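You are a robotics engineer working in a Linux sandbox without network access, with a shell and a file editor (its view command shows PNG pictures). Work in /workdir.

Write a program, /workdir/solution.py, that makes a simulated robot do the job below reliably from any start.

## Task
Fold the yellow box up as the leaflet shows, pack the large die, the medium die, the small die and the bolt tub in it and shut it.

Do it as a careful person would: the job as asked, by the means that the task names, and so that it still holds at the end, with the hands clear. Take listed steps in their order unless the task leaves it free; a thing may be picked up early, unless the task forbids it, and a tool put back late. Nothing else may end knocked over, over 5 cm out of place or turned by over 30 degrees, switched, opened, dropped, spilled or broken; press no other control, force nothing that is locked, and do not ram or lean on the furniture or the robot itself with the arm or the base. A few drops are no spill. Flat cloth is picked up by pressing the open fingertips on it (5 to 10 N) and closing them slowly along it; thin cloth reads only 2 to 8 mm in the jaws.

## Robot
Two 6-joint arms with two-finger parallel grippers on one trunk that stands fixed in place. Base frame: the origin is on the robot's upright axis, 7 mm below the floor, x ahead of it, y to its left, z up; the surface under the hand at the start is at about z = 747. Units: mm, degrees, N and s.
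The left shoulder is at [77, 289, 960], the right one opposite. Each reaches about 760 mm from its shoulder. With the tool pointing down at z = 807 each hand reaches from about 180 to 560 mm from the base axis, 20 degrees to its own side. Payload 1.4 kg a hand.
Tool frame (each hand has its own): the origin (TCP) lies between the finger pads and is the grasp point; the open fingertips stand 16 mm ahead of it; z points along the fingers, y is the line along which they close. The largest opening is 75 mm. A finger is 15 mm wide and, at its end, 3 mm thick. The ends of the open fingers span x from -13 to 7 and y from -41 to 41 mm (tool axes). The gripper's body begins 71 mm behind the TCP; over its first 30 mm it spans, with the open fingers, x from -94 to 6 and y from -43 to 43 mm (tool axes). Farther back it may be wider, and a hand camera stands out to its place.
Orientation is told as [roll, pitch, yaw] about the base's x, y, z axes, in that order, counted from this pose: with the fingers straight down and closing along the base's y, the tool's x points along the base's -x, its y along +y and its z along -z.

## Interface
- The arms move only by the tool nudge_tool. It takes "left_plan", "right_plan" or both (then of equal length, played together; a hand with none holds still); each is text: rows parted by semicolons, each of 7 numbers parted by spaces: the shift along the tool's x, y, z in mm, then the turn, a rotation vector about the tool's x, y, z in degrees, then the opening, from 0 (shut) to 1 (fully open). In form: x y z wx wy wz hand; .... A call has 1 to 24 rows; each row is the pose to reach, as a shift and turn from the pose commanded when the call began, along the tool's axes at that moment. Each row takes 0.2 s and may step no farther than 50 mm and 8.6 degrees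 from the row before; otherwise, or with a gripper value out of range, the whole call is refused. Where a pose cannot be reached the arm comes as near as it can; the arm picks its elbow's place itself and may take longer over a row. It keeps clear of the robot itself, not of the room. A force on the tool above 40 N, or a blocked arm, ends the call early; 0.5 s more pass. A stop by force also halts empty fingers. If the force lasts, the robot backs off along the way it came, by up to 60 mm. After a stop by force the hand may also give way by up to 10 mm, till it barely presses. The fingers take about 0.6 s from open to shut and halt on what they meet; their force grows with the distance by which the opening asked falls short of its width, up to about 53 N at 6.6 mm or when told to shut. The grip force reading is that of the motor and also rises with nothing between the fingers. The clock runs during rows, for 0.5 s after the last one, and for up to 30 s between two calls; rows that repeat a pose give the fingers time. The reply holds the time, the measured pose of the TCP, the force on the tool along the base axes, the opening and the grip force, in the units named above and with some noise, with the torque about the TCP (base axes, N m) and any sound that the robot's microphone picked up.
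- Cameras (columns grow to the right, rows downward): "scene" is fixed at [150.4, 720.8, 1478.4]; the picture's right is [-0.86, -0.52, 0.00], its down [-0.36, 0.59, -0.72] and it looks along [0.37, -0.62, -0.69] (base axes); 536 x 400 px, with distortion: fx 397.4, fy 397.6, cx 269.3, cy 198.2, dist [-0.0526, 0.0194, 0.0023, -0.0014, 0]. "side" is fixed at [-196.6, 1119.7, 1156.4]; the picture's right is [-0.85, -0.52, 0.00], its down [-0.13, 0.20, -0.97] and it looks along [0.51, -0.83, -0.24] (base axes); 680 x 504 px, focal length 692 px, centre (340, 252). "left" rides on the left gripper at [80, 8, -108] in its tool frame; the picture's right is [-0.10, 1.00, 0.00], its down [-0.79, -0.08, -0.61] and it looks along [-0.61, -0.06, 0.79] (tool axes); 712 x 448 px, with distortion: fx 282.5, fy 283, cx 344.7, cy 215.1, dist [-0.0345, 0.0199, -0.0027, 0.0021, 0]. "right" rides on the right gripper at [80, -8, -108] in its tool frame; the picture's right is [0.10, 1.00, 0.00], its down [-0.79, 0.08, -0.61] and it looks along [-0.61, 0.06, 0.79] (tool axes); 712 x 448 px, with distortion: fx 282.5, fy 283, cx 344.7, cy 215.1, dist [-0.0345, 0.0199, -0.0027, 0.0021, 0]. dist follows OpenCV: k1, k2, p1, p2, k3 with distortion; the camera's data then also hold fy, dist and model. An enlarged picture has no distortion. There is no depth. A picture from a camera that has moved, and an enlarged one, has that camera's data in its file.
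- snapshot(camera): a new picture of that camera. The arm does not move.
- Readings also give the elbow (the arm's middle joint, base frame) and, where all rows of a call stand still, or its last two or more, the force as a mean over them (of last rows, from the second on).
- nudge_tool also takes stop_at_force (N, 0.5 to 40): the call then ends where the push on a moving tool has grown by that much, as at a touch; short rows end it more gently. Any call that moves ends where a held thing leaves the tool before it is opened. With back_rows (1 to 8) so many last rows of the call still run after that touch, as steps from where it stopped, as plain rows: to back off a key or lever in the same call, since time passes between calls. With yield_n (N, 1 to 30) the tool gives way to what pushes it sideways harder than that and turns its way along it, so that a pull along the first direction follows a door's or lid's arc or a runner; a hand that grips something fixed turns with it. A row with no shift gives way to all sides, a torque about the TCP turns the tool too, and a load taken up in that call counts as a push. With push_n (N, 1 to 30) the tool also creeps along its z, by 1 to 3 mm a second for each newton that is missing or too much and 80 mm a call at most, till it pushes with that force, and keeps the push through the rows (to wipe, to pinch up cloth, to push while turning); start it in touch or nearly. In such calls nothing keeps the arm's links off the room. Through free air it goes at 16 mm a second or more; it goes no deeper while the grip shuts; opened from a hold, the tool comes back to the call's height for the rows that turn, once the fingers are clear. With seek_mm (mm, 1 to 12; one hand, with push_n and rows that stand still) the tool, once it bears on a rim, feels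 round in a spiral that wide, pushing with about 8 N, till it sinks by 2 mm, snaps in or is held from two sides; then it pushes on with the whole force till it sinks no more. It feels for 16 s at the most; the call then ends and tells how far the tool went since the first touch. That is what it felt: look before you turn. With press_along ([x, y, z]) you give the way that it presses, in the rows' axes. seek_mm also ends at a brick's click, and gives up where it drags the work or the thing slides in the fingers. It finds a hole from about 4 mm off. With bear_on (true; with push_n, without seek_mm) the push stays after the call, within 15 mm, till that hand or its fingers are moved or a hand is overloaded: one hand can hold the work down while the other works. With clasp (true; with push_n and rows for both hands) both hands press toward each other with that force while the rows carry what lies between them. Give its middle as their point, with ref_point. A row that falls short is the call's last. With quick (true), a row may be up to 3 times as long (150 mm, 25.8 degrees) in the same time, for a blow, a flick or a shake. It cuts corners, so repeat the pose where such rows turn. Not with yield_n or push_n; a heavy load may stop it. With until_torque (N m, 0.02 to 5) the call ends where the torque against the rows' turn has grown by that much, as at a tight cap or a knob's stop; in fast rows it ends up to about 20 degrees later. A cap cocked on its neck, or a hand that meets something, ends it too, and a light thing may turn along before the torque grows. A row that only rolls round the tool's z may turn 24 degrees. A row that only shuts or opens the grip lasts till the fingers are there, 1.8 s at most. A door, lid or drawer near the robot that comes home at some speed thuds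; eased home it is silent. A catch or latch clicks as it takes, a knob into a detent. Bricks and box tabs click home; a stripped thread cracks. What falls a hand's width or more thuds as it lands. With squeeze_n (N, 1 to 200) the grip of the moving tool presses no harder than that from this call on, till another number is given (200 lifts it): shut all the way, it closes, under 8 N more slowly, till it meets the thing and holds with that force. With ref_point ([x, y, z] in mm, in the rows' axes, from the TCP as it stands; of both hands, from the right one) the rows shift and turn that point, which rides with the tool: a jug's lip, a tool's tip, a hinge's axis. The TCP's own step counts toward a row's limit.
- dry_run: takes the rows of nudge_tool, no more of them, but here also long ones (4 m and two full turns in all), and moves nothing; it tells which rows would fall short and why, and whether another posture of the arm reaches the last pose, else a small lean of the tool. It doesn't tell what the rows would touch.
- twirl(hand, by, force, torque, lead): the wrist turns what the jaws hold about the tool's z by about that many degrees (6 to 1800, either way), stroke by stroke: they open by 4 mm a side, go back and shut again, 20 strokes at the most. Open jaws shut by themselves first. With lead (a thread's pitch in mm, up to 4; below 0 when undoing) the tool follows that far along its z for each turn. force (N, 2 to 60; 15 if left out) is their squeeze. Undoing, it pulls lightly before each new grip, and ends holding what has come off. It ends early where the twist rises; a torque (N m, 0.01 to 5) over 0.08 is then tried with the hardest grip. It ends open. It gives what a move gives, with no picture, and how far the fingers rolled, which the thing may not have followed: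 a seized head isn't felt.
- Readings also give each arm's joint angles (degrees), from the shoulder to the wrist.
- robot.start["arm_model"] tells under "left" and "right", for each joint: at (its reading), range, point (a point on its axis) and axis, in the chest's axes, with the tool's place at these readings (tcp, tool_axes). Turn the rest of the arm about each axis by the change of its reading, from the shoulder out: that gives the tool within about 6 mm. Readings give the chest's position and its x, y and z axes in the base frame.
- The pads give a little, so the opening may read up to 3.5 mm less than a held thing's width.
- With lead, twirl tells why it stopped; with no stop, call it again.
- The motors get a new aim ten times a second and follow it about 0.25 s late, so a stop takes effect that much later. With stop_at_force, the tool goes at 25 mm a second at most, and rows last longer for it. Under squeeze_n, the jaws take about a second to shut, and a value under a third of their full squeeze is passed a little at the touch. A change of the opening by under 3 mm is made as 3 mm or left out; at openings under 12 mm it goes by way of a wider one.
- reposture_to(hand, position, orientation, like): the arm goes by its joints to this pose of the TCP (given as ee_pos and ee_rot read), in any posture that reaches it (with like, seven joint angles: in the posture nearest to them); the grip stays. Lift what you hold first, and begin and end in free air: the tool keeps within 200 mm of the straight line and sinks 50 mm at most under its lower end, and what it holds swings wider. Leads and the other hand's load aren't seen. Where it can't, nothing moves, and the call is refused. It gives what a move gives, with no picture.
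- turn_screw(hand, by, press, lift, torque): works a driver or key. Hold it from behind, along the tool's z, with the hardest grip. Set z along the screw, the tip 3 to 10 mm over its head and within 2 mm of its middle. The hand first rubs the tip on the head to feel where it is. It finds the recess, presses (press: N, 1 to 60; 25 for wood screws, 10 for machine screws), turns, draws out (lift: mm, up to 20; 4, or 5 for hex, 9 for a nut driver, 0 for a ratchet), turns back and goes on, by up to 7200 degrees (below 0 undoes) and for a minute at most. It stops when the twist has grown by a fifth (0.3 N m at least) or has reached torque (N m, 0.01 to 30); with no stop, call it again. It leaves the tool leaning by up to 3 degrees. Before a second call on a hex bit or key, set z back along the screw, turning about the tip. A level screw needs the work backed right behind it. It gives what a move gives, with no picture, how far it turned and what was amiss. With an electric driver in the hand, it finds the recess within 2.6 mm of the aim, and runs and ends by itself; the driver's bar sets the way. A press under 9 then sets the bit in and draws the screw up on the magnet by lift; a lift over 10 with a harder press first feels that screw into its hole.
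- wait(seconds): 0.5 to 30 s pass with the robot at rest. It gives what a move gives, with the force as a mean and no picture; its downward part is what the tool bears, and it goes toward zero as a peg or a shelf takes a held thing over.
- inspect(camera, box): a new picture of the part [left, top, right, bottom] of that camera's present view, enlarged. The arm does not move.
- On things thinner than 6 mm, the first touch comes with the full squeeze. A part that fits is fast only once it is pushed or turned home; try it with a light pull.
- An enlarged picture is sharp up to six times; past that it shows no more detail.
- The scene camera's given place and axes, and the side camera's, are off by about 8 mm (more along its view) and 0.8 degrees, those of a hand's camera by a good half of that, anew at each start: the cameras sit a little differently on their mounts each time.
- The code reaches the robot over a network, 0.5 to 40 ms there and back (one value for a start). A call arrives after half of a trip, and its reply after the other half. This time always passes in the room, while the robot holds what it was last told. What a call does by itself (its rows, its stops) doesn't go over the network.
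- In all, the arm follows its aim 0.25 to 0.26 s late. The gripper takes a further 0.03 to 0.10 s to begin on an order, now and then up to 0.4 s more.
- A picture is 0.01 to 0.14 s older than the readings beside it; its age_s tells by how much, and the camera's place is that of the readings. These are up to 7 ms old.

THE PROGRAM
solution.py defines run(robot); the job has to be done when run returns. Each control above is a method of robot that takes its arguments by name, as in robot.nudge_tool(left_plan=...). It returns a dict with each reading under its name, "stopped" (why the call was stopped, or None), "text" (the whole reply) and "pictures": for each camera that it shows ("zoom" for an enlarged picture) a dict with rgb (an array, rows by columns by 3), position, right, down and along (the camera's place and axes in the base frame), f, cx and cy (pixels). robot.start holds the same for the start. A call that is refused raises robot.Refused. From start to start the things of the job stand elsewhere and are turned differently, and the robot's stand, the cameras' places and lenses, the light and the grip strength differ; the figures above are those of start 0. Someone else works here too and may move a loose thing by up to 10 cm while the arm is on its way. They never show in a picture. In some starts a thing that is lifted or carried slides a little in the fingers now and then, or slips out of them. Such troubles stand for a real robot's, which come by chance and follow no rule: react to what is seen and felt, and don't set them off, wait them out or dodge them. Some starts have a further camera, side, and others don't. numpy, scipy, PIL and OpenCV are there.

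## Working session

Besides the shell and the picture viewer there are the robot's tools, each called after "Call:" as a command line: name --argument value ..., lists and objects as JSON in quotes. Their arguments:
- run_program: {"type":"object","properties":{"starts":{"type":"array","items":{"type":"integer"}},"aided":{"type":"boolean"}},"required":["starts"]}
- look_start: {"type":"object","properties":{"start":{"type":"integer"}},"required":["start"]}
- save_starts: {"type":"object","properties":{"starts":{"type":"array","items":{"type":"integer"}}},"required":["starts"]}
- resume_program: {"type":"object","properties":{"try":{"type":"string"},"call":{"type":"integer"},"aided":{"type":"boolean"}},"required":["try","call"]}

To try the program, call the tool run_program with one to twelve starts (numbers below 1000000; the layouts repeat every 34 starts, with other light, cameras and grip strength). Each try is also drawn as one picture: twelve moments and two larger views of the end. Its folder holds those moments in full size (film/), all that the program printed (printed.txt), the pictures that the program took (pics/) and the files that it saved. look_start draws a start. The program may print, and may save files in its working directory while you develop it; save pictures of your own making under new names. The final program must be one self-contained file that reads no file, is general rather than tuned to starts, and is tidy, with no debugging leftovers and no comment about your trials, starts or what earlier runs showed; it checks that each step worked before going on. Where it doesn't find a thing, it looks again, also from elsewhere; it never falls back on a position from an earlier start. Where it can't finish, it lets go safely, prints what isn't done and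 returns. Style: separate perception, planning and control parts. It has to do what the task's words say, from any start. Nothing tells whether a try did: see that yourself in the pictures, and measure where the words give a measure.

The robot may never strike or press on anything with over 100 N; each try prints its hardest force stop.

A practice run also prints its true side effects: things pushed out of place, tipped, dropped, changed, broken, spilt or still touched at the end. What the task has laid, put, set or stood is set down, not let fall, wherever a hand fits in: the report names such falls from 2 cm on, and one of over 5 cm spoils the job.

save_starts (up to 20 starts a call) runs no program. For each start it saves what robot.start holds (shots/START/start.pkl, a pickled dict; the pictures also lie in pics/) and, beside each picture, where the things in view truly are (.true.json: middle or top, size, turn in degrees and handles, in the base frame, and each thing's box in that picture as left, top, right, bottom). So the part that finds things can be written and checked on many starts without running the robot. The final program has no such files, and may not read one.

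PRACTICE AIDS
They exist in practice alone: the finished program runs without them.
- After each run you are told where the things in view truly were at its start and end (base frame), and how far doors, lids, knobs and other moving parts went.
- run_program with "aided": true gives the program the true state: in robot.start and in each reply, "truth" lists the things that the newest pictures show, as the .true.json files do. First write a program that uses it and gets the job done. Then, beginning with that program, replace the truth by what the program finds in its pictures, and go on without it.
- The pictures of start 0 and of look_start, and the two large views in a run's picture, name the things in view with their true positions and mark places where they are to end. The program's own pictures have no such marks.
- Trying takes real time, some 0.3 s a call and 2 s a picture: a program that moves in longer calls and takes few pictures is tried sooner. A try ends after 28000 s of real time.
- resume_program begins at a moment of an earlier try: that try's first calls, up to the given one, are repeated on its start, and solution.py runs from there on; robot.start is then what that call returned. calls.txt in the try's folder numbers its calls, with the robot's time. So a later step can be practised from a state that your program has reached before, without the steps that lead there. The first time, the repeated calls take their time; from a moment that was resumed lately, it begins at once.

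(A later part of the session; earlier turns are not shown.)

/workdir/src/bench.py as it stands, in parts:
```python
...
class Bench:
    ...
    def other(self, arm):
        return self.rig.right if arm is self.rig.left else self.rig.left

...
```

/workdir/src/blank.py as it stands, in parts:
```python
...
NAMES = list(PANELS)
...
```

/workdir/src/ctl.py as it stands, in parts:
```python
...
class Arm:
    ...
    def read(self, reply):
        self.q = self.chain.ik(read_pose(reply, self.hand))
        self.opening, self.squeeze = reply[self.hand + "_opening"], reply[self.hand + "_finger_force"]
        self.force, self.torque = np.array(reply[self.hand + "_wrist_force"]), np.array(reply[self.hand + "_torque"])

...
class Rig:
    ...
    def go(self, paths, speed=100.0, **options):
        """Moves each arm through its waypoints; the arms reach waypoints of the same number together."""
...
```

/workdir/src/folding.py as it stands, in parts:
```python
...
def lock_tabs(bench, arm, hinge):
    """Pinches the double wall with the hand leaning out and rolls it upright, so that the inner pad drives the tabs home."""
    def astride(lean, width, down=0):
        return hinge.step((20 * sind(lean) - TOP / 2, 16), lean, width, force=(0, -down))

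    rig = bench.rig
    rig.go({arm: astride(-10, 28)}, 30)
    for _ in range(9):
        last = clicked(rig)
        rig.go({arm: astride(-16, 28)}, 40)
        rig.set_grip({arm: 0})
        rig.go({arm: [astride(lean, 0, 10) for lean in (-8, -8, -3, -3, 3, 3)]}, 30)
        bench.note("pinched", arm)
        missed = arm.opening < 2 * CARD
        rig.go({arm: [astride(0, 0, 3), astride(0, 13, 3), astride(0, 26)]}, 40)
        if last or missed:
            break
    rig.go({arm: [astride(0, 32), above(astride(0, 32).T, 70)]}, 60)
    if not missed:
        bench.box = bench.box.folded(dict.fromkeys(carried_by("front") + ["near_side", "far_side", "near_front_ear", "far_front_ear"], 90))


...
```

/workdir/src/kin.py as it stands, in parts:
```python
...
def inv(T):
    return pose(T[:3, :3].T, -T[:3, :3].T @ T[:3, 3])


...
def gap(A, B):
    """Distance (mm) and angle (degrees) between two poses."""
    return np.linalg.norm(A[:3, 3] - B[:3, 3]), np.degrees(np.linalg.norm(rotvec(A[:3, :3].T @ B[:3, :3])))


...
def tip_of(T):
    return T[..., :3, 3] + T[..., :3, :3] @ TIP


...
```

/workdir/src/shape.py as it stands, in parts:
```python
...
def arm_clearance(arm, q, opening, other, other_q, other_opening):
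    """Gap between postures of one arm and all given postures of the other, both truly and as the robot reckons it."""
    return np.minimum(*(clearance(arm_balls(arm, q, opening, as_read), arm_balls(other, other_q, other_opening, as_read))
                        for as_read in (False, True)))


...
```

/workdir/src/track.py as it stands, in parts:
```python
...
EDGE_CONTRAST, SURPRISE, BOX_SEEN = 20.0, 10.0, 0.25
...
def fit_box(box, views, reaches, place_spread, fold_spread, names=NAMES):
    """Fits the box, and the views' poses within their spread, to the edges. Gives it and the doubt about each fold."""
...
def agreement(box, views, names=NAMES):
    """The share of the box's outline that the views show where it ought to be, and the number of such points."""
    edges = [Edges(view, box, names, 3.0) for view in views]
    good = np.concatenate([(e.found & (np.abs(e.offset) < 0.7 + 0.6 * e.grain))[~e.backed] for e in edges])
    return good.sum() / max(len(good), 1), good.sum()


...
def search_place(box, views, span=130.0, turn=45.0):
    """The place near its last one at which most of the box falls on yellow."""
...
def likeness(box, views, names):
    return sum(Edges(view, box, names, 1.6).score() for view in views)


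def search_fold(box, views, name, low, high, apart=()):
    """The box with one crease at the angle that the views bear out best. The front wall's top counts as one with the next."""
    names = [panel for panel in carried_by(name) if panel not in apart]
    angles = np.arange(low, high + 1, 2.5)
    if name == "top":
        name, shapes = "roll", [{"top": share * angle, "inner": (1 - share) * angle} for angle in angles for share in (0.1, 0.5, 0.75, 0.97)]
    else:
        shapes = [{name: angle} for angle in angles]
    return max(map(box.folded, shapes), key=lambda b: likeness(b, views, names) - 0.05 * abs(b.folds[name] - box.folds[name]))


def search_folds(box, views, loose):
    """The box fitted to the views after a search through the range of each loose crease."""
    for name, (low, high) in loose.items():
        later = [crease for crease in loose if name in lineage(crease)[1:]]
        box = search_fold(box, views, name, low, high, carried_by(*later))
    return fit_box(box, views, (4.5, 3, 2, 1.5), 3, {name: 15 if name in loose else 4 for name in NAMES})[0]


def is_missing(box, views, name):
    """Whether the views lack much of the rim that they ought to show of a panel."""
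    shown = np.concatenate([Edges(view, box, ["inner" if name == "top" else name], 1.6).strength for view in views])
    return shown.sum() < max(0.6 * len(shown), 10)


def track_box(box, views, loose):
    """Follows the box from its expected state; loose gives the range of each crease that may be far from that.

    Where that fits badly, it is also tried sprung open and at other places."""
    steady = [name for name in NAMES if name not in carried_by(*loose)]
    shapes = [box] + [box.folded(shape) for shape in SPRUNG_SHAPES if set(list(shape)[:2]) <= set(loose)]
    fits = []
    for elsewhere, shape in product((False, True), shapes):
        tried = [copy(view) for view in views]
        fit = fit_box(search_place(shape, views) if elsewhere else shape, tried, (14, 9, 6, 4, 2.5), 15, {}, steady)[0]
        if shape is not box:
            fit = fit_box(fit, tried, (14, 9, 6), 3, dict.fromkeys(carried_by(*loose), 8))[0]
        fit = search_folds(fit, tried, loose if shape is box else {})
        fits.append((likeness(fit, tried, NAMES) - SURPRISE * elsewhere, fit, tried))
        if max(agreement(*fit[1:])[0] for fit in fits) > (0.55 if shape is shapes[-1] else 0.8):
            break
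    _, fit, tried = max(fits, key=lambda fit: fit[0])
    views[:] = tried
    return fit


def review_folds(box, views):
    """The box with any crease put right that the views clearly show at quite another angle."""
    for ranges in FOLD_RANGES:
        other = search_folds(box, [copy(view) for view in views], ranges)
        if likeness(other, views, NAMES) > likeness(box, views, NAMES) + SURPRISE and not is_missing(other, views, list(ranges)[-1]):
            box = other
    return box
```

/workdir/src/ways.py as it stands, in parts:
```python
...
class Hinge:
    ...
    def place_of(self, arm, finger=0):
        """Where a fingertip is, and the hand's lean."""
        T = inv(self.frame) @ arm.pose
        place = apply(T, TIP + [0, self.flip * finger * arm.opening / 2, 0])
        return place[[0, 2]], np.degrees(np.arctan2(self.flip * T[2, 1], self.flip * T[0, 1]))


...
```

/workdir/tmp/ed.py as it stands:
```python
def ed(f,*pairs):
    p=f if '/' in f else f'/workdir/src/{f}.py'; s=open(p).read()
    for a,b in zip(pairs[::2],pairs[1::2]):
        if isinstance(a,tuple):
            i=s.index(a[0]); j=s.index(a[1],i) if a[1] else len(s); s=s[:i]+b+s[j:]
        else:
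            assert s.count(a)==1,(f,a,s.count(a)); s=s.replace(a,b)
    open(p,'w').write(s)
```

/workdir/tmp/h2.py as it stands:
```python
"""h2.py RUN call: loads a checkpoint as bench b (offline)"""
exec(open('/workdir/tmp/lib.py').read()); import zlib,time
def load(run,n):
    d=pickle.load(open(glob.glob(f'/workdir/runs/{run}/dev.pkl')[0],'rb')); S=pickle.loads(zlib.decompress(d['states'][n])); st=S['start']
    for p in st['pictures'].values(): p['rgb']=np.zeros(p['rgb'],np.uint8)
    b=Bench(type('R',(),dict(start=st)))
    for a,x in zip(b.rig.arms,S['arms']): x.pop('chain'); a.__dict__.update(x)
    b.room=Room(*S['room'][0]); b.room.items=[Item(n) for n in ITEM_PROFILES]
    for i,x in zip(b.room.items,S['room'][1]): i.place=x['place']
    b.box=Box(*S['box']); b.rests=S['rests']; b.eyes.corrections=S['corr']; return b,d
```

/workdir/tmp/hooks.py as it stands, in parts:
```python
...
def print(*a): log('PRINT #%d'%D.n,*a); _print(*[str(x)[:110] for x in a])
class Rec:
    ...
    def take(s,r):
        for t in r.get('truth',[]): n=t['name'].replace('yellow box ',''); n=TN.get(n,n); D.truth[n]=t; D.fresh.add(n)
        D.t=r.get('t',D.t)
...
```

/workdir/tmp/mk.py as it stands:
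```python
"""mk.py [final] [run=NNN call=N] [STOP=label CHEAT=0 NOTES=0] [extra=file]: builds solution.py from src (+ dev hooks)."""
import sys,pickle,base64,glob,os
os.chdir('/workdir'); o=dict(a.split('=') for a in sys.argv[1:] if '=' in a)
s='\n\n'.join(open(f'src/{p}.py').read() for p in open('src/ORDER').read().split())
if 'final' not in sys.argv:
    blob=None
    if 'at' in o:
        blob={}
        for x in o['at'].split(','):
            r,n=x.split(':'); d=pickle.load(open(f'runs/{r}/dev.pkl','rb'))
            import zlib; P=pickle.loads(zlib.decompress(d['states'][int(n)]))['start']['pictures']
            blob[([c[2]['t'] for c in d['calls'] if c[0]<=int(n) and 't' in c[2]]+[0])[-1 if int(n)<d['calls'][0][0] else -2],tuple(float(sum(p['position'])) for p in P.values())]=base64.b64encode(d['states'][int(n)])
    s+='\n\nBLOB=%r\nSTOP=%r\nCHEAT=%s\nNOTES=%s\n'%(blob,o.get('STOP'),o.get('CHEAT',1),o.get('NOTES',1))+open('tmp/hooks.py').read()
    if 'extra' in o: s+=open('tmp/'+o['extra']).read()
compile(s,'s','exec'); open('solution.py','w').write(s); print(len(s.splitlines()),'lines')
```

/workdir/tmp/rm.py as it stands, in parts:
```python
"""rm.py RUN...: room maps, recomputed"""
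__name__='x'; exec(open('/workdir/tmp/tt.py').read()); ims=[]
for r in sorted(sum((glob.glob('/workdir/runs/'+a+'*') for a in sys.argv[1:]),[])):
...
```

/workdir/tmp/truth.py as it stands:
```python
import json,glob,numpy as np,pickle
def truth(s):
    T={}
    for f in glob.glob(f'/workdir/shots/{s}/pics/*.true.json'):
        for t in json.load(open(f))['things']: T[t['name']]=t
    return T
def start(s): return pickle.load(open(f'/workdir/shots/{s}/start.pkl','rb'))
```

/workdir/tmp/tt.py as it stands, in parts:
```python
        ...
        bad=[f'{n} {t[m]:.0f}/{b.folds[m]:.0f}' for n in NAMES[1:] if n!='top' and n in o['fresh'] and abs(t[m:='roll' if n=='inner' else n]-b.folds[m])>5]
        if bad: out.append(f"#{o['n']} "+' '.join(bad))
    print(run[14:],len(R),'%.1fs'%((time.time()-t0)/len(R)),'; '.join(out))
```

View /workdir/tmp/m.png

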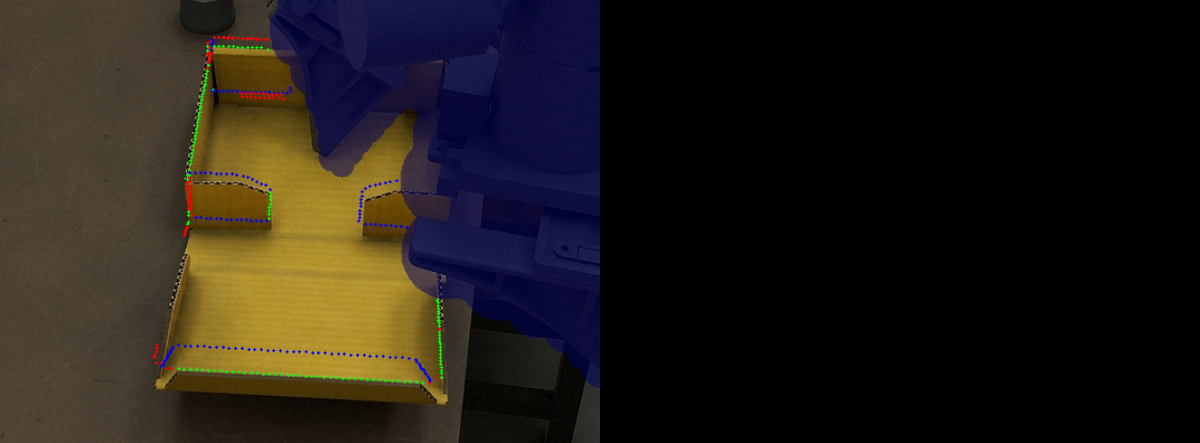

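```bash
cd /workdir && cat > tmp/e.py <<'E'
exec(open('tmp/ed.py').read())
ed('track','''        name, shapes = "roll", [{"top": share * angle, "inner": (1 - share) * angle} for angle in angles for share in (0.1, 0.5, 0.75, 0.97)]
''','''        name, tops = "roll", np.clip(np.outer((0.1, 0.5, 0.75, 0.97), angles), angles - 125, 95)
        shapes = [{"top": top, "inner": angle - top} for row in tops for top, angle in zip(row, angles)]
''',('    for elsewhere, shape in product','        if shape is not box'),'''    for strayed, shape in [(0, box), *product((1, 2), shapes)]:
        tried = [copy(view) for view in views]
        fit = search_place(shape, views) if strayed > 1 else shape
        fit = fit_box(fit, tried, *(((14, 9, 6, 4, 2.5), 15) if strayed else ((4, 2.5), 3)), {}, steady)[0]
''','''- SURPRISE * elsewhere, fit, tried))
        if max(agreement(*fit[1:])[0] for fit in fits) > (0.55 if shape is shapes[-1] else 0.8):''','''- SURPRISE * strayed / 2, fit, tried))
        if max(agreement(*fit[1:])[0] for fit in fits) > (0.92 if not strayed else 0.55 if shape is shapes[-1] else 0.8):''',
'''        if likeness(other, views, NAMES) > likeness(box, views, NAMES) + SURPRISE and not is_missing(other, views, list(ranges)[-1]):
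''','''        change = max(abs(other.folds[name] - box.folds[name]) for name in (name.replace("top", "roll") for name in ranges))
        if (change > (25 if "top" in ranges and box.folds["roll"] > 160 else 3) and not is_missing(other, views, list(ranges)[-1])
                and likeness(other, views, NAMES) > likeness(box, views, NAMES) + SURPRISE):
''')
ed('tmp/tt.py',"        if bad: out","        if 'yellow box' in o['fresh'] and gap(b.pose,o['true_pose'])[0]>4: bad.append('POSE %.0f'%gap(b.pose,o['true_pose'])[0])\n        if bad: out",'>5]','>7]')
E
python tmp/e.py; python tmp/tt.py 126_start35 126_start37 | cut -c1-900; cat tmp/o0; python tmp/lg.py 126_start37 380 | head -30 | cut -c1-260
```

```text
126_start35 76 0.5s #503 MISSING ['front']; #543 MISSING ['front']; #753 inner 179/188; #762 inner 179/188; #773 inner 179/190; #778 inner 179/191; #785 MISSING ['lid']; #785 inner 179/190 lid 11/-13; #794 inner 179/192; #826 inner 179/194; #848 inner 179/194; #865 inner 179/194; #882 inner 179/191; #905 inner 179/189; #911 inner 179/190; #921 inner 179/191; #937 inner 179/193
126_start37 68 0.6s #390 MISSING ['front']; #422 MISSING ['front']; #460 inner 84/52; #477 inner 84/53; #486 MISSING ['front']; #591 front 89/82
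14 >l(430,200,0) >l(460,240,0) >l(430,200,-10) >l(415,140,0) back=10 ~s0 >l(430,-40,20) l5 ~m392 m1 s0 b11
9 near_side=10 >l(445,140,0) >l(430,160,-10) >l(430,80,0) back=9 >l(430,0,20) l2 m5 s1 b2
== 126_start37 
#391 carry l to (385,0,20)
#402 roll r:
   settle#408 l [4.3, 4.9, 6.2, 1.8]
   rolling#417 tip [ -2.8 -68.5  36.2] dev [-2.8 -7.6  0.8] op 43.7 front=91 top=88 inner=12 nfe=109 fs=91 ffe=105 48,52
#423 carry l to (340,60,20)
#434 roll r:  [#440 ag0.68]
   rolling#444 tip [  9.1 -73.7   4.1] dev [-10.9 -14.7 -33.4] op 44.1 front=89 top=97 inner=61 fs=91
   [446]  stopped in row 2 (left hand): the force on the tool passed its limit a
PRINT #446 Trying again: stopped in row 2 (left hand): the force on the tool passed its limit at 40 N (the readings are from after the stop); the commanded pose is now th  [#460 top=54(seen 32) inner=31(seen 20)]
  examined#460 front=49 top=32 inner=20 ns=83 nfe=86 nbe=90 fs=84 ffe=82 fbe=90
   find#464 2 ['m1', 'l1', 's1', 'b0']
   find#466 3 ['m1', 'l1', 's1', 'b0']
   find#468 4 ['m1', 'l1', 's1', 'b1']
#468 roll r:  [#477 ag0.59 moved 11/0 inner=31(seen 19) POSE OFF 12.8/0.2]
   rolling#481 tip [-23.5 -72.2  50.9] dev [ -3.5 -13.3  12.7] op 46.4 front=51 top=85 inner=32 fs=90 ffe=87 27,82 [#486 moved 14/0]
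#487 roll r:
   rolling#502 tip [-25.7 -55.5   8.3] dev [ -5.7   3.5 -20. ] op 37.2 front=87 top=85 inner=58 fs=89
   pinched#509 tip [-24.6 -69.5   8.5] dev [ -4.6  -0.4 -10. ] op 8.7 front=90 top=77 inner=103 fs=89
   [513] click, click 
   pinched#514 tip [-22.6 -70.1  10.9] dev [-2.6 -1.  -7.6] op 8.7 front=90 top=91 inner=90 fs=89
   pinched#519 tip [-22.4 -70.5  10.4] dev [-2.4 -1.3 -8.1] op 8.7 front=90 top=94 inner=86 fs=90
#526 far_wing l: 0 22 42 93
#579 carry r to (415,-40,10)
#591 near_wing l: 1 0 0 0 0
   settle#677 l [4.9, 5.9, 2.9] 0
#689 near_wing l: 23 37 83 101
#740 flap l: 1 1 1 1 1 1 1 1 1 1 1 1
PRINT #928 Not done: the flap does not fold
END #933 t=1624 wall 1660
```

```bash
cd /workdir && cat > tmp/e.py <<'E'
exec(open('tmp/ed.py').read())
ed('track','''    return fit_box(box, views, (4.5, 3, 2, 1.5), 3, {name: 15 if name in loose else 4 for name in NAMES})[0]
''','''    locked = ["front", "top", "inner", "near_front_ear", "far_front_ear"] if box.folds["roll"] > 165 else []
    return fit_box(box, views, (4.5, 3, 2, 1.5), 3, {name: 15 if name in loose else 0.1 if name in locked else 4 for name in NAMES})[0]
''')
E
python tmp/e.py; cat > tmp/q.py <<'E'
exec(open('/workdir/tmp/h2.py').read())
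b,d=load('126_start37',434); rig=b.rig
for k,f,r in d['calls']:
    if 437<k<448 and f=='nudge_tool':
        rig.take(r); a=rig.left; print(k,tip_of(inv(b.box.pose)@a.pose),a.force,tip_of(inv(b.box.pose)@rig.right.pose),rig.right.force,rig.right.opening,arm_clearance(a,a.q,0,rig.right,rig.right.q,rig.right.opening).round())
E
python tmp/q.py; grep "^#434" runs/126_start37/dev.txt
```

```text
438 [-2.3 62.1 -0.3] [-2.5  2.1 27.3] [-256.9 -396.6  204.1] [ 3.2 -0.1  1.1] 74.9 356.0
441 [-2.3 62.  -0.3] [-1.9  1.  26.8] [  21.  -151.4  102.9] [-7.4 -2.6 -0.1] 44.1 142.0
442 [-2.2 62.  -0.3] [-2.1  1.6 26.8] [  19.4 -141.8   68. ] [-1.  -1.   2.5] 44.1 134.0
443 [-2.3 61.9 -0.3] [-2.6  1.  25.2] [ 14.3 -67.3  63. ] [-4.9 -5.3  2. ] 44.1 74.0
444 [-2.2 61.7 -0.4] [-1.7  1.5 26.5] [  9.1 -73.7   4.1] [ 0.9  4.6 13. ] 44.1 82.0
446 [ 2.1 57.3  5. ] [-0.6  0.   1.9] [ 10.  -68.1   6.2] [2.  2.4 1.6] 38.4 77.0
447 [ 2.  57.   5.2] [-1.4 -0.2  1.6] [ 10.6 -61.3   7.9] [-2.6 -1.4  4.5] 54.3 69.0
#434 t=812/888 roll r (20, -1, 0) pin [ 0. 58.] tilt 10
```

```bash
cd /workdir && cat > tmp/e.py <<'E'
exec(open('tmp/ed.py').read())
ed('folding','''    rig.go({arm: astride(-10, 28)}, 30)
''','''    rig.go({arm: astride(-10, 28 if hinge.place_of(arm, 1)[0][1] > 8 else arm.opening)}, 30)
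''')
E
python tmp/e.py; python tmp/mk.py CHEAT=0; timeout 200 python tmp/mock.py 10 120 2>&1 | tail -3 | cut -c1-200
```

```text
2520 lines
#71 t=108/7 near_side l (40, -1, 10) 
PRINT #79 Not done: the box cannot be brought within reach
END #85 t=138 wall 17
```

Call:
run_program --starts '[37,40,44,48,61,52]' --aided true

```text
start 37: the program ran to its end; ended at 223 s after 124 calls; force stops 0; side effects: none; picture: runs/128_start37/film.png
truly, at the start (base frame, mm): yellow box middle [302.0, 69.0, 733.0], turned 28.0 degrees; large die middle [486.0, -206.0, 748.0], turned 104.0 degrees; yellow box inside top [301.0, 70.0, 735.0], turned 28.0 degrees; medium die middle [428.0, -128.0, 747.0], turned 1.0 degrees; small die middle [556.0, 46.0, 746.0], turned 58.0 degrees; bolt tub middle [567.0, -61.0, 747.0], turned -37.0 degrees; yellow box left side middle [204.0, 17.0, 733.0], turned to -0.0 degrees (shut 90.0, open 0.0); yellow box back wall middle [257.0, 153.0, 733.0], turned to -0.0 degrees (shut 90.0, open 0.0); yellow box left back ear middle [160.0, 101.0, 733.0], turned to 0.0 degrees (shut 90.0, open 0.0); yellow box front wall middle [347.0, -16.0, 733.0], turned to -0.0 degrees (shut 90.0, open 0.0); yellow box left front ear middle [250.0, -69.0, 733.0], turned to -0.0 degrees (shut 90.0, open 0.0); yellow box wall top middle [360.0, -40.0, 733.0], turned to -0.0 degrees (shut 90.0, open 0.0); yellow box right side middle [400.0, 121.0, 733.0], turned to 0.0 degrees (shut 90.0, open 0.0); yellow box right back ear middle [354.0, 205.0, 733.0], turned to 0.0 degrees (shut 90.0, open 0.0); yellow box lid middle [214.0, 233.0, 733.0], turned to -0.0 degrees (shut 90.0, open 0.0); yellow box inner wall middle [373.0,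 -64.0, 733.0], turned to 0.0 degrees (shut 90.0, open 0.0)
truly, at the end (base frame, mm): yellow box middle [291.0, 65.0, 733.0], turned 27.0 degrees; large die middle [486.0, -206.0, 748.0], turned 104.0 degrees; yellow box inside top [290.0, 66.0, 735.0], turned 27.0 degrees; medium die middle [428.0, -128.0, 747.0], turned 1.0 degrees; small die middle [556.0, 46.0, 746.0], turned 58.0 degrees; bolt tub middle [567.0, -61.0, 747.0], turned -37.0 degrees; yellow box right side middle [370.0, 106.0, 757.0], turned to 82.8 degrees (shut 90.0, open 0.0); yellow box right back ear middle [331.0, 192.0, 757.0], turned to -11.2 degrees (shut 90.0, open 0.0); yellow box right front ear middle [420.0, 22.0, 757.0], turned to -11.0 degrees (shut 90.0, open 0.0); yellow box back wall middle [247.0, 150.0, 733.0], turned to -0.0 degrees (shut 90.0, open 0.0); yellow box front wall middle [335.0, -20.0, 733.0], turned to 0.0 degrees (shut 90.0, open 0.0); yellow box wall top middle [347.0, -45.0, 733.0], turned to -0.0 degrees (shut 90.0, open 0.0); yellow box inner wall middle [360.0, -69.0, 733.0], turned to -0.0 degrees (shut 90.0, open 0.0); yellow box left side middle [192.0, 14.0, 733.0], turned to 0.0 degrees (shut 90.0, open 0.0); yellow box right lid wing middle [293.0, 279.0, 733.0], turned to 0.0 degrees (shut 90.0, open 0.0); yellow box lid middle [205.0, 230.0, 733.0], turned to 0.0 degrees (shut 90.0, open 0.0)
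truly, parts that move: yellow box left side turns from 90 (shut) to 0 (open) degrees: -0 at the start, -0 to -0 on the way, 0 at the end; yellow box back wall turns from 90 (shut) to 0 (open) degrees: -0 at the start, -0 to -0 on the way, -0 at the end; yellow box left back ear turns from 90 (shut) to 0 (open) degrees: 0 at the start, 0 to 0.1 on the way, 0.1 at the end; yellow box front wall turns from 90 (shut) to 0 (open) degrees: -0 at the start, -0 to 0.1 on the way, 0 at the end; yellow box left front ear turns from 90 (shut) to 0 (open) degrees: -0 at the start, -0 to 0.1 on the way, 0.1 at the end; yellow box wall top turns from 90 (shut) to 0 (open) degrees: -0 at the start, -0 to -0 on the way, -0 at the end; yellow box right side turns from 90 (shut) to 0 (open) degrees: 0 at the start, 0 to 149.4 on the way, 82.8 at the end; yellow box right back ear turns from 90 (shut) to 0 (open) degrees: 0 at the start, -30.1 to 0 on the way, -11.2 at the end
CRASH y,T): log('#%d t=%.0f %s %s to (%.0f,%.0f,%.0f)'%(D.n,D.t,'carry' if way.grips else 'drag',way.arm.hand[0],*T[:2,3],yaw_of(T))); return old(b,way,T)
                                                                                       ^^^^^^^^^
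AttributeError: 'Way' object has no attribute 'grips'

start 40: the program ran to its end; ended at 578 s after 308 calls; force stops 0; side effects: none; picture: runs/128_start40/film.png
truly, at the start (base frame, mm): yellow box middle [364.0, 117.0, 736.0], turned 26.0 degrees; large die middle [669.0, 3.0, 751.0], turned 122.0 degrees; yellow box inside top [363.0, 118.0, 737.0], turned 26.0 degrees; medium die middle [488.0, -173.0, 749.0], turned 60.0 degrees; small die middle [444.0, -103.0, 748.0], turned 62.0 degrees; bolt tub middle [593.0, -31.0, 750.0], turned 22.0 degrees; yellow box back wall middle [321.0, 203.0, 736.0], turned to -0.0 degrees (shut 90.0, open 0.0); yellow box left side middle [264.0, 68.0, 736.0], turned to 0.0 degrees (shut 90.0, open 0.0); yellow box left back ear middle [223.0, 154.0, 736.0], turned to 0.0 degrees (shut 90.0, open 0.0); yellow box front wall middle [406.0, 31.0, 736.0], turned to -0.0 degrees (shut 90.0, open 0.0); yellow box left front ear middle [308.0, -19.0, 736.0], turned to -0.0 degrees (shut 90.0, open 0.0); yellow box right side middle [463.0, 166.0, 736.0], turned to 0.0 degrees (shut 90.0, open 0.0); yellow box lid middle [281.0, 284.0, 736.0], turned to 0.0 degrees (shut 90.0, open 0.0); yellow box wall top middle [418.0, 6.0, 736.0], turned to -0.0 degrees (shut 90.0, open 0.0); yellow box right back ear middle [421.0, 251.0, 736.0], turned to 0.0 degrees (shut 90.0, open 0.0); yellow box left lid wing middle [190.0, 242.0, 736.0], turned to 0.0 degrees (shut 90.0, open 0.0)
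truly, at the end (base frame, mm): yellow box middle [371.0, 118.0, 736.0], turned 21.0 degrees; large die middle [669.0, 3.0, 751.0], turned 122.0 degrees; yellow box inside top [370.0, 119.0, 737.0], turned 21.0 degrees; medium die middle [488.0, -173.0, 749.0], turned 60.0 degrees; small die middle [444.0, -103.0, 748.0], turned 62.0 degrees; bolt tub middle [593.0, -31.0, 750.0], turned 22.0 degrees; yellow box right front ear middle [453.0, 75.0, 765.0], turned to 88.8 degrees (shut 90.0, open 0.0); yellow box right side middle [456.0, 150.0, 760.0], turned to 79.9 degrees (shut 90.0, open 0.0); yellow box front wall middle [404.0, 28.0, 736.0], turned to 0.1 degrees (shut 90.0, open 0.0); yellow box left front ear middle [338.0, 30.0, 764.0], turned to 85.6 degrees (shut 90.0, open 0.0); yellow box inner wall middle [424.0, -23.0, 736.0], turned to 0.3 degrees (shut 90.0, open 0.0); yellow box wall top middle [414.0, 3.0, 736.0], turned to -0.3 degrees (shut 90.0, open 0.0); yellow box right back ear middle [407.0, 204.0, 764.0], turned to 90.3 degrees (shut 90.0, open 0.0); yellow box left side middle [286.0, 86.0, 760.0], turned to 80.8 degrees (shut 90.0, open 0.0); yellow box back wall middle [337.0, 207.0, 736.0], turned to -0.3 degrees (shut 90.0, open 0.0); yellow box left back ear middle [250.0, 174.0, 759.0], turned to -6.3 degrees (shut 90.0, open 0.0)
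truly, parts that move: yellow box back wall turns from 90 (shut) to 0 (open) degrees: -0 at the start, -2.2 to 0.4 on the way, -0.3 at the end; yellow box left side turns from 90 (shut) to 0 (open) degrees: 0 at the start, 0 to 144.1 on the way, 80.8 at the end; yellow box left back ear turns from 90 (shut) to 0 (open) degrees: 0 at the start, -20.2 to 0.1 on the way, -6.3 at the end; yellow box front wall turns from 90 (shut) to 0 (open) degrees: -0 at the start, -6.3 to 6.1 on the way, 0.1 at the end; yellow box left front ear turns from 90 (shut) to 0 (open) degrees: -0 at the start, -20.2 to 163.3 on the way, 85.6 at the end; yellow box right side turns from 90 (shut) to 0 (open) degrees: 0 at the start, 0 to 146.6 on the way, 79.9 at the end; yellow box lid turns from 90 (shut) to 0 (open) degrees: 0 at the start, 0 to 0.3 on the way, 0.3 at the end; yellow box wall top turns from 90 (shut) to 0 (open) degrees: -0 at the start, -0.3 to 2.2 on the way, -0.3 at the end
CRASH y,T): log('#%d t=%.0f %s %s to (%.0f,%.0f,%.0f)'%(D.n,D.t,'carry' if way.grips else 'drag',way.arm.hand[0],*T[:2,3],yaw_of(T))); return old(b,way,T)
                                                                                       ^^^^^^^^^
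AttributeError: 'Way' object has no attribute 'grips'

start 44: the program ran to its end; ended at 668 s after 363 calls; force stops 0; side effects: none; picture: runs/128_start44/film.png
truly, at the start (base frame, mm): yellow box middle [433.0, 79.0, 733.0], turned 8.0 degrees; large die middle [606.0, -165.0, 748.0], turned -45.0 degrees; yellow box inside top [433.0, 81.0, 734.0], turned 8.0 degrees; medium die middle [403.0, -212.0, 746.0], turned 47.0 degrees; small die middle [490.0, -215.0, 745.0], turned 85.0 degrees; bolt tub middle [366.0, -135.0, 747.0], turned 47.0 degrees; yellow box left side middle [324.0, 64.0, 733.0], turned to 0.0 degrees (shut 90.0, open 0.0); yellow box left front ear middle [337.0, -32.0, 733.0], turned to -0.0 degrees (shut 90.0, open 0.0); yellow box left back ear middle [311.0, 159.0, 733.0], turned to 0.0 degrees (shut 90.0, open 0.0); yellow box inner wall middle [454.0, -69.0, 733.0], turned to 0.0 degrees (shut 90.0, open 0.0); yellow box wall top middle [450.0, -43.0, 733.0], turned to -0.0 degrees (shut 90.0, open 0.0); yellow box front wall middle [446.0, -15.0, 733.0], turned to -0.0 degrees (shut 90.0, open 0.0); yellow box back wall middle [420.0, 174.0, 733.0], turned to -0.0 degrees (shut 90.0, open 0.0); yellow box left lid wing middle [309.0, 253.0, 733.0], turned to 0.0 degrees (shut 90.0, open 0.0); yellow box lid middle [408.0, 264.0, 733.0], turned to -0.0 degrees (shut 90.0, open 0.0); yellow box right side middle [543.0, 94.0, 733.0], turned to 0.0 degrees (shut 90.0, open 0.0)
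truly, at the end (base frame, mm): yellow box middle [435.0, 80.0, 733.0], turned 9.0 degrees; large die middle [606.0, -165.0, 748.0], turned -45.0 degrees; yellow box inside top [435.0, 82.0, 734.0], turned 9.0 degrees; medium die middle [403.0, -212.0, 746.0], turned 47.0 degrees; small die middle [490.0, -215.0, 745.0], turned 85.0 degrees; bolt tub middle [366.0, -135.0, 747.0], turned 47.0 degrees; yellow box lid flap middle [395.0, 349.0, 733.0], turned to -0.0 degrees (shut 90.0, open 0.0); yellow box lid middle [408.0, 264.0, 733.0], turned to -0.0 degrees (shut 90.0, open 0.0); yellow box left lid wing middle [308.0, 252.0, 733.0], turned to 0.0 degrees (shut 90.0, open 0.0); yellow box right lid wing middle [506.0, 282.0, 733.0], turned to 0.0 degrees (shut 90.0, open 0.0); yellow box left back ear middle [331.0, 160.0, 756.0], turned to -2.3 degrees (shut 90.0, open 0.0); yellow box back wall middle [421.0, 175.0, 733.0], turned to 0.0 degrees (shut 90.0, open 0.0); caddy middle [451.0, 637.0, 744.0], turned -90.0 degrees; yellow box right back ear middle [531.0, 190.0, 733.0], turned to 0.0 degrees (shut 90.0, open 0.0); yellow box left side middle [347.0, 67.0, 757.0], turned to 81.9 degrees (shut 90.0, open 0.0); yellow box right side middle [545.0, 96.0, 733.0], turned to 0.0 degrees (shut 90.0, open 0.0)
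truly, parts that move: yellow box left side turns from 90 (shut) to 0 (open) degrees: 0 at the start, 0 to 141.3 on the way, 81.9 at the end; yellow box left front ear turns from 90 (shut) to 0 (open) degrees: -0 at the start, -12.6 to -0 on the way, -2.3 at the end; yellow box left back ear turns from 90 (shut) to 0 (open) degrees: 0 at the start, -12.6 to 0 on the way, -2.3 at the end; yellow box inner wall turns from 90 (shut) to 0 (open) degrees: 0 at the start, 0 to 0 on the way, -0 at the end; yellow box wall top turns from 90 (shut) to 0 (open) degrees: -0 at the start, -0 to -0 on the way, -0 at the end; yellow box front wall turns from 90 (shut) to 0 (open) degrees: -0 at the start, -0 to -0 on the way, 0 at the end; yellow box back wall turns from 90 (shut) to 0 (open) degrees: -0 at the start, -0 to -0 on the way, 0 at the end; yellow box left lid wing turns from 90 (shut) to 0 (open) degrees: 0 at the start, 0 to 0 on the way, 0 at the end
Not done: the far_side does not fold

start 48: the program ran to its end; ended at 98 s after 62 calls; force stops 0; side effects: none; picture: runs/128_start48/film.png
truly, at the start (base frame, mm): yellow box middle [509.0, 215.0, 741.0], turned 10.0 degrees; large die middle [585.0, -47.0, 756.0], turned -90.0 degrees; yellow box inside top [509.0, 217.0, 742.0], turned 10.0 degrees; medium die middle [713.0, -37.0, 754.0], turned 5.0 degrees; small die middle [416.0, -11.0, 753.0], turned 124.0 degrees; bolt tub middle [679.0, -103.0, 755.0], turned -176.0 degrees; yellow box left side middle [400.0, 196.0, 741.0], turned to 0.0 degrees (shut 90.0, open 0.0); yellow box left back ear middle [384.0, 290.0, 741.0], turned to 0.0 degrees (shut 90.0, open 0.0); yellow box left front ear middle [417.0, 100.0,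 741.0], turned to -0.0 degrees (shut 90.0, open 0.0); yellow box left lid wing middle [379.0, 385.0, 741.0], turned to 0.0 degrees (shut 90.0, open 0.0); yellow box back wall middle [493.0, 310.0, 741.0], turned to -0.0 degrees (shut 90.0, open 0.0); yellow box front wall middle [526.0, 121.0, 741.0], turned to -0.0 degrees (shut 90.0, open 0.0); yellow box wall top middle [530.0, 94.0, 741.0], turned to -0.0 degrees (shut 90.0, open 0.0); yellow box lid middle [478.0, 399.0, 741.0], turned to -0.0 degrees (shut 90.0, open 0.0); yellow box inner wall middle [535.0, 67.0, 741.0], turned to 0.0 degrees (shut 90.0, open 0.0); yellow box right side middle [618.0, 234.0, 741.0], turned to 0.0 degrees (shut 90.0, open 0.0)
truly, at the end (base frame, mm): yellow box middle [509.0, 215.0, 741.0], turned 10.0 degrees; large die middle [585.0, -47.0, 756.0], turned -90.0 degrees; yellow box inside top [509.0, 217.0, 742.0], turned 10.0 degrees; medium die middle [713.0, -37.0, 754.0], turned 5.0 degrees; small die middle [416.0, -11.0, 753.0], turned 124.0 degrees; bolt tub middle [679.0, -103.0, 755.0], turned -176.0 degrees; yellow box left lid wing middle [379.0, 385.0, 741.0], turned to 0.0 degrees (shut 90.0, open 0.0); yellow box left back ear middle [384.0, 290.0, 741.0], turned to 0.0 degrees (shut 90.0, open 0.0); yellow box lid middle [478.0, 399.0, 741.0], turned to -0.0 degrees (shut 90.0, open 0.0); yellow box lid flap middle [463.0, 483.0, 741.0], turned to 0.0 degrees (shut 90.0, open 0.0); yellow box left side middle [400.0, 196.0, 741.0], turned to 0.0 degrees (shut 90.0, open 0.0); yellow box back wall middle [493.0, 310.0, 741.0], turned to -0.0 degrees (shut 90.0, open 0.0); yellow box left front ear middle [417.0, 100.0, 741.0], turned to -0.0 degrees (shut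 90.0, open 0.0); yellow box right lid wing middle [576.0, 419.0, 741.0], turned to 0.0 degrees (shut 90.0, open 0.0)
truly, parts that move: yellow box left side turns from 90 (shut) to 0 (open) degrees: 0 at the start, 0 to 0 on the way, 0 at the end; yellow box left back ear turns from 90 (shut) to 0 (open) degrees: 0 at the start, 0 to 0 on the way, 0 at the end; yellow box left front ear turns from 90 (shut) to 0 (open) degrees: -0 at the start, -0 to -0 on the way, -0 at the end; yellow box left lid wing turns from 90 (shut) to 0 (open) degrees: 0 at the start, 0 to 0 on the way, 0 at the end; yellow box back wall turns from 90 (shut) to 0 (open) degrees: -0 at the start, -0 to -0 on the way, -0 at the end; yellow box front wall turns from 90 (shut) to 0 (open) degrees: -0 at the start, -0 to -0 on the way, -0 at the end; yellow box wall top turns from 90 (shut) to 0 (open) degrees: -0 at the start, -0 to -0 on the way, -0 at the end; yellow box lid turns from 90 (shut) to 0 (open) degrees: -0 at the start, -0 to -0 on the way, -0 at the end
Not done: the box cannot be brought within reach

start 61: the program ran to its end; ended at 486 s after 235 calls; force stops 0; side effects: none; picture: runs/128_start61/film.png
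truly, at the start (base frame, mm): yellow box middle [471.0, 241.0, 739.0], turned 13.0 degrees; large die middle [434.0, -25.0, 754.0], turned 40.0 degrees; yellow box inside top [470.0, 243.0, 741.0], turned 13.0 degrees; medium die middle [684.0, 61.0, 753.0], turned -100.0 degrees; small die middle [568.0, -58.0, 752.0], turned 40.0 degrees; bolt tub middle [651.0, -70.0, 753.0], turned 147.0 degrees; yellow box left side middle [363.0, 217.0, 739.0], turned to 0.0 degrees (shut 90.0, open 0.0); yellow box left front ear middle [384.0, 122.0, 739.0], turned to -0.0 degrees (shut 90.0, open 0.0); yellow box left back ear middle [342.0, 310.0, 739.0], turned to 0.0 degrees (shut 90.0, open 0.0); yellow box front wall middle [491.0, 148.0, 739.0], turned to -0.0 degrees (shut 90.0, open 0.0); yellow box wall top middle [497.0, 121.0, 739.0], turned to -0.0 degrees (shut 90.0, open 0.0); yellow box inner wall middle [503.0, 95.0, 739.0], turned to 0.0 degrees (shut 90.0, open 0.0); yellow box back wall middle [450.0, 335.0, 739.0], turned to -0.0 degrees (shut 90.0, open 0.0); yellow box left lid wing middle [332.0, 404.0, 739.0], turned to 0.0 degrees (shut 90.0, open 0.0); yellow box lid middle [430.0, 423.0, 739.0], turned to 0.0 degrees (shut 90.0, open 0.0); yellow box right side middle [579.0, 266.0, 739.0], turned to 0.0 degrees (shut 90.0, open 0.0)
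truly, at the end (base frame, mm): yellow box middle [465.0, 241.0, 739.0], turned 14.0 degrees; large die middle [434.0, -25.0, 754.0], turned 40.0 degrees; yellow box inside top [465.0, 242.0, 741.0], turned 14.0 degrees; medium die middle [684.0, 61.0, 753.0], turned -100.0 degrees; small die middle [643.0, 6.0, 752.0], turned 44.0 degrees; bolt tub middle [651.0, -70.0, 753.0], turned 147.0 degrees; yellow box left back ear middle [387.0, 292.0, 767.0], turned to 89.8 degrees (shut 90.0, open 0.0); yellow box left side middle [377.0, 219.0, 763.0], turned to 80.9 degrees (shut 90.0, open 0.0); yellow box left front ear middle [395.0, 124.0, 762.0], turned to -10.2 degrees (shut 90.0, open 0.0); yellow box inner wall middle [501.0, 95.0, 739.0], turned to 0.3 degrees (shut 90.0, open 0.0); yellow box back wall middle [442.0, 334.0, 739.0], turned to -0.4 degrees (shut 90.0, open 0.0); yellow box wall top middle [494.0, 121.0, 739.0], turned to -0.3 degrees (shut 90.0, open 0.0); yellow box front wall middle [488.0, 148.0, 739.0], turned to 0.1 degrees (shut 90.0, open 0.0); yellow box right back ear middle [511.0, 322.0, 767.0], turned to 90.9 degrees (shut 90.0, open 0.0); yellow box right side middle [553.0, 262.0, 763.0], turned to 81.1 degrees (shut 90.0, open 0.0); yellow box lid middle [421.0, 422.0, 739.0], turned to 0.3 degrees (shut 90.0, open 0.0)
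truly, parts that move: yellow box left side turns from 90 (shut) to 0 (open) degrees: 0 at the start, 0 to 148.9 on the way, 80.9 at the end; yellow box left front ear turns from 90 (shut) to 0 (open) degrees: -0 at the start, -28.3 to -0 on the way, -10.2 at the end; yellow box left back ear turns from 90 (shut) to 0 (open) degrees: 0 at the start, -28.3 to 162.8 on the way, 89.8 at the end; yellow box front wall turns from 90 (shut) to 0 (open) degrees: -0 at the start, -7.2 to 0.5 on the way, 0.1 at the end; yellow box wall top turns from 90 (shut) to 0 (open) degrees: -0 at the start, -0.3 to 1.9 on the way, -0.3 at the end; yellow box inner wall turns from 90 (shut) to 0 (open) degrees: 0 at the start, 0 to 3.4 on the way, 0.3 at the end; yellow box back wall turns from 90 (shut) to 0 (open) degrees: -0 at the start, -0.7 to 1.9 on the way, -0.4 at the end; yellow box left lid wing turns from 90 (shut) to 0 (open) degrees: 0 at the start, 0 to 0 on the way, 0 at the end
CRASH y,T): log('#%d t=%.0f %s %s to (%.0f,%.0f,%.0f)'%(D.n,D.t,'carry' if way.grips else 'drag',way.arm.hand[0],*T[:2,3],yaw_of(T))); return old(b,way,T)
                                                                                       ^^^^^^^^^
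AttributeError: 'Way' object has no attribute 'grips'

start 52: the program ran to its end; ended at 513 s after 263 calls; force stops 0; side effects: none; picture: runs/128_start52/film.png
truly, at the start (base frame, mm): yellow box middle [355.0, 149.0, 736.0], turned 47.0 degrees; large die middle [649.0, 32.0, 751.0], turned -70.0 degrees; yellow box inside top [353.0, 150.0, 738.0], turned 47.0 degrees; medium die middle [337.0, -116.0, 750.0], turned -81.0 degrees; small die middle [467.0, -157.0, 749.0], turned 137.0 degrees; bolt tub middle [489.0, -19.0, 750.0], turned 4.0 degrees; yellow box left front ear middle [351.0, 1.0, 736.0], turned to -0.0 degrees (shut 90.0, open 0.0); yellow box left side middle [279.0, 67.0, 736.0], turned to 0.0 degrees (shut 90.0, open 0.0); yellow box inner wall middle [465.0, 47.0, 736.0], turned to 0.0 degrees (shut 90.0, open 0.0); yellow box wall top middle [445.0, 65.0, 736.0], turned to -0.0 degrees (shut 90.0, open 0.0); yellow box back wall middle [284.0, 214.0, 736.0], turned to -0.0 degrees (shut 90.0, open 0.0); yellow box front wall middle [425.0, 83.0, 736.0], turned to -0.0 degrees (shut 90.0, open 0.0); yellow box left back ear middle [210.0, 132.0, 736.0], turned to 0.0 degrees (shut 90.0, open 0.0); yellow box lid middle [218.0, 275.0, 736.0], turned to -0.0 degrees (shut 90.0, open 0.0); yellow box right back ear middle [360.0, 294.0, 736.0], turned to 0.0 degrees (shut 90.0, open 0.0); yellow box left lid wing middle [148.0, 204.0, 736.0], turned to 0.0 degrees (shut 90.0, open 0.0)
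truly, at the end (base frame, mm): yellow box middle [349.0, 147.0, 737.0], turned 49.0 degrees; large die middle [649.0, 32.0, 751.0], turned -70.0 degrees; yellow box inside top [348.0, 148.0, 738.0], turned 49.0 degrees; medium die middle [337.0, -116.0, 750.0], turned -81.0 degrees; small die middle [467.0, -157.0, 749.0], turned 137.0 degrees; bolt tub middle [489.0, -19.0, 750.0], turned 4.0 degrees; yellow box left front ear middle [361.0, 54.0, 766.0], turned to 85.6 degrees (shut 90.0, open 0.0); yellow box left side middle [289.0, 78.0, 760.0], turned to 78.6 degrees (shut 90.0, open 0.0); yellow box right lid wing middle [271.0, 347.0, 737.0], turned to 0.2 degrees (shut 90.0, open 0.0); yellow box front wall middle [421.0, 85.0, 737.0], turned to 0.1 degrees (shut 90.0, open 0.0); yellow box lid middle [208.0, 269.0, 736.0], turned to 0.0 degrees (shut 90.0, open 0.0); yellow box right back ear middle [339.0, 241.0, 765.0], turned to 88.5 degrees (shut 90.0, open 0.0); yellow box wall top middle [442.0, 67.0, 737.0], turned to 0.5 degrees (shut 90.0, open 0.0); yellow box back wall middle [276.0, 210.0, 737.0], turned to -0.1 degrees (shut 90.0, open 0.0); yellow box inner wall middle [463.0, 49.0, 737.0], turned to 0.6 degrees (shut 90.0, open 0.0); yellow box lid flap middle [143.0, 325.0, 737.0], turned to 0.0 degrees (shut 90.0, open 0.0)
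truly, parts that move: yellow box left front ear turns from 90 (shut) to 0 (open) degrees: -0 at the start, -24.9 to 163.1 on the way, 85.6 at the end; yellow box left side turns from 90 (shut) to 0 (open) degrees: 0 at the start, 0 to 147.6 on the way, 78.6 at the end; yellow box inner wall turns from 90 (shut) to 0 (open) degrees: 0 at the start, 0 to 3.9 on the way, 0.6 at the end; yellow box wall top turns from 90 (shut) to 0 (open) degrees: -0 at the start, -0 to 2.5 on the way, 0.5 at the end; yellow box back wall turns from 90 (shut) to 0 (open) degrees: -0 at the start, -0.5 to 0.3 on the way, -0.1 at the end; yellow box front wall turns from 90 (shut) to 0 (open) degrees: -0 at the start, -7.2 to 0.1 on the way, 0.1 at the end; yellow box left back ear turns from 90 (shut) to 0 (open) degrees: 0 at the start, -25 to 0 on the way, -7.4 at the end; yellow box lid turns from 90 (shut) to 0 (open) degrees: -0 at the start, -0 to 0.8 on the way, 0 at the end
CRASH y,T): log('#%d t=%.0f %s %s to (%.0f,%.0f,%.0f)'%(D.n,D.t,'carry' if way.grips else 'drag',way.arm.hand[0],*T[:2,3],yaw_of(T))); return old(b,way,T)
                                                                                       ^^^^^^^^^
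AttributeError: 'Way' object has no attribute 'grips'
```

```bash
cd /workdir && cat tmp/o0 | cut -c1-200; for d in runs/128_*; do echo $d; grep -E "PRINT|END" $d/dev.txt | cut -c1-130; done
```

```text
14 >l(430,200,0) >l(460,240,0) >l(430,200,-10) >l(415,140,0) back=10 ~s0 >l(430,-40,20) l5 ~m392 m1 s0 b11
9 near_side=10 >l(445,140,0) >l(430,160,-10) >l(430,80,0) back=9 >l(430,0,20) l2 m5 s1 b2
25 >r(385,100,-20) >l(385,80,0) back=9 >l(370,-20,20) l1 m0 s0 b0
30 FAIL near_side the box cannot be brought within reach
15 >l(520,220,30) >l(415,260,-10) >l(415,160,-10) back=12 ~m2 ~m0
27 >l(370,180,0) >l(415,200,0) >l(400,140,-10) back=12 ~l0 >l(400,0,30) l0 ~m13 m0 s4 b9
18 >l(310,100,10) ~m0 >l(355,0,0) >r(340,-60,-10) >r(370,-60,10) back=8 l12 m1 s0 b2
11 >l(385,120,50) front=7 >l(340,20,30) >l(430,60,40) >l(325,40,20) back=11 l1 m6 s0 b0
23 >l(505,140,20) >l(415,200,-20) >l(400,100,-10) back=14 ~l0 >l(400,-40,20) l0 m0 s9 b5
runs/128_start37
END #124 t=223 wall 283
runs/128_start40
END #308 t=578 wall 660
runs/128_start44
PRINT #355 Not done: the far_side does not fold
END #363 t=668 wall 664
runs/128_start48
PRINT #57 Not done: the box cannot be brought within reach
END #62 t=98 wall 104
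runs/128_start52
END #263 t=513 wall 572
runs/128_start61
END #235 t=486 wall 556
```

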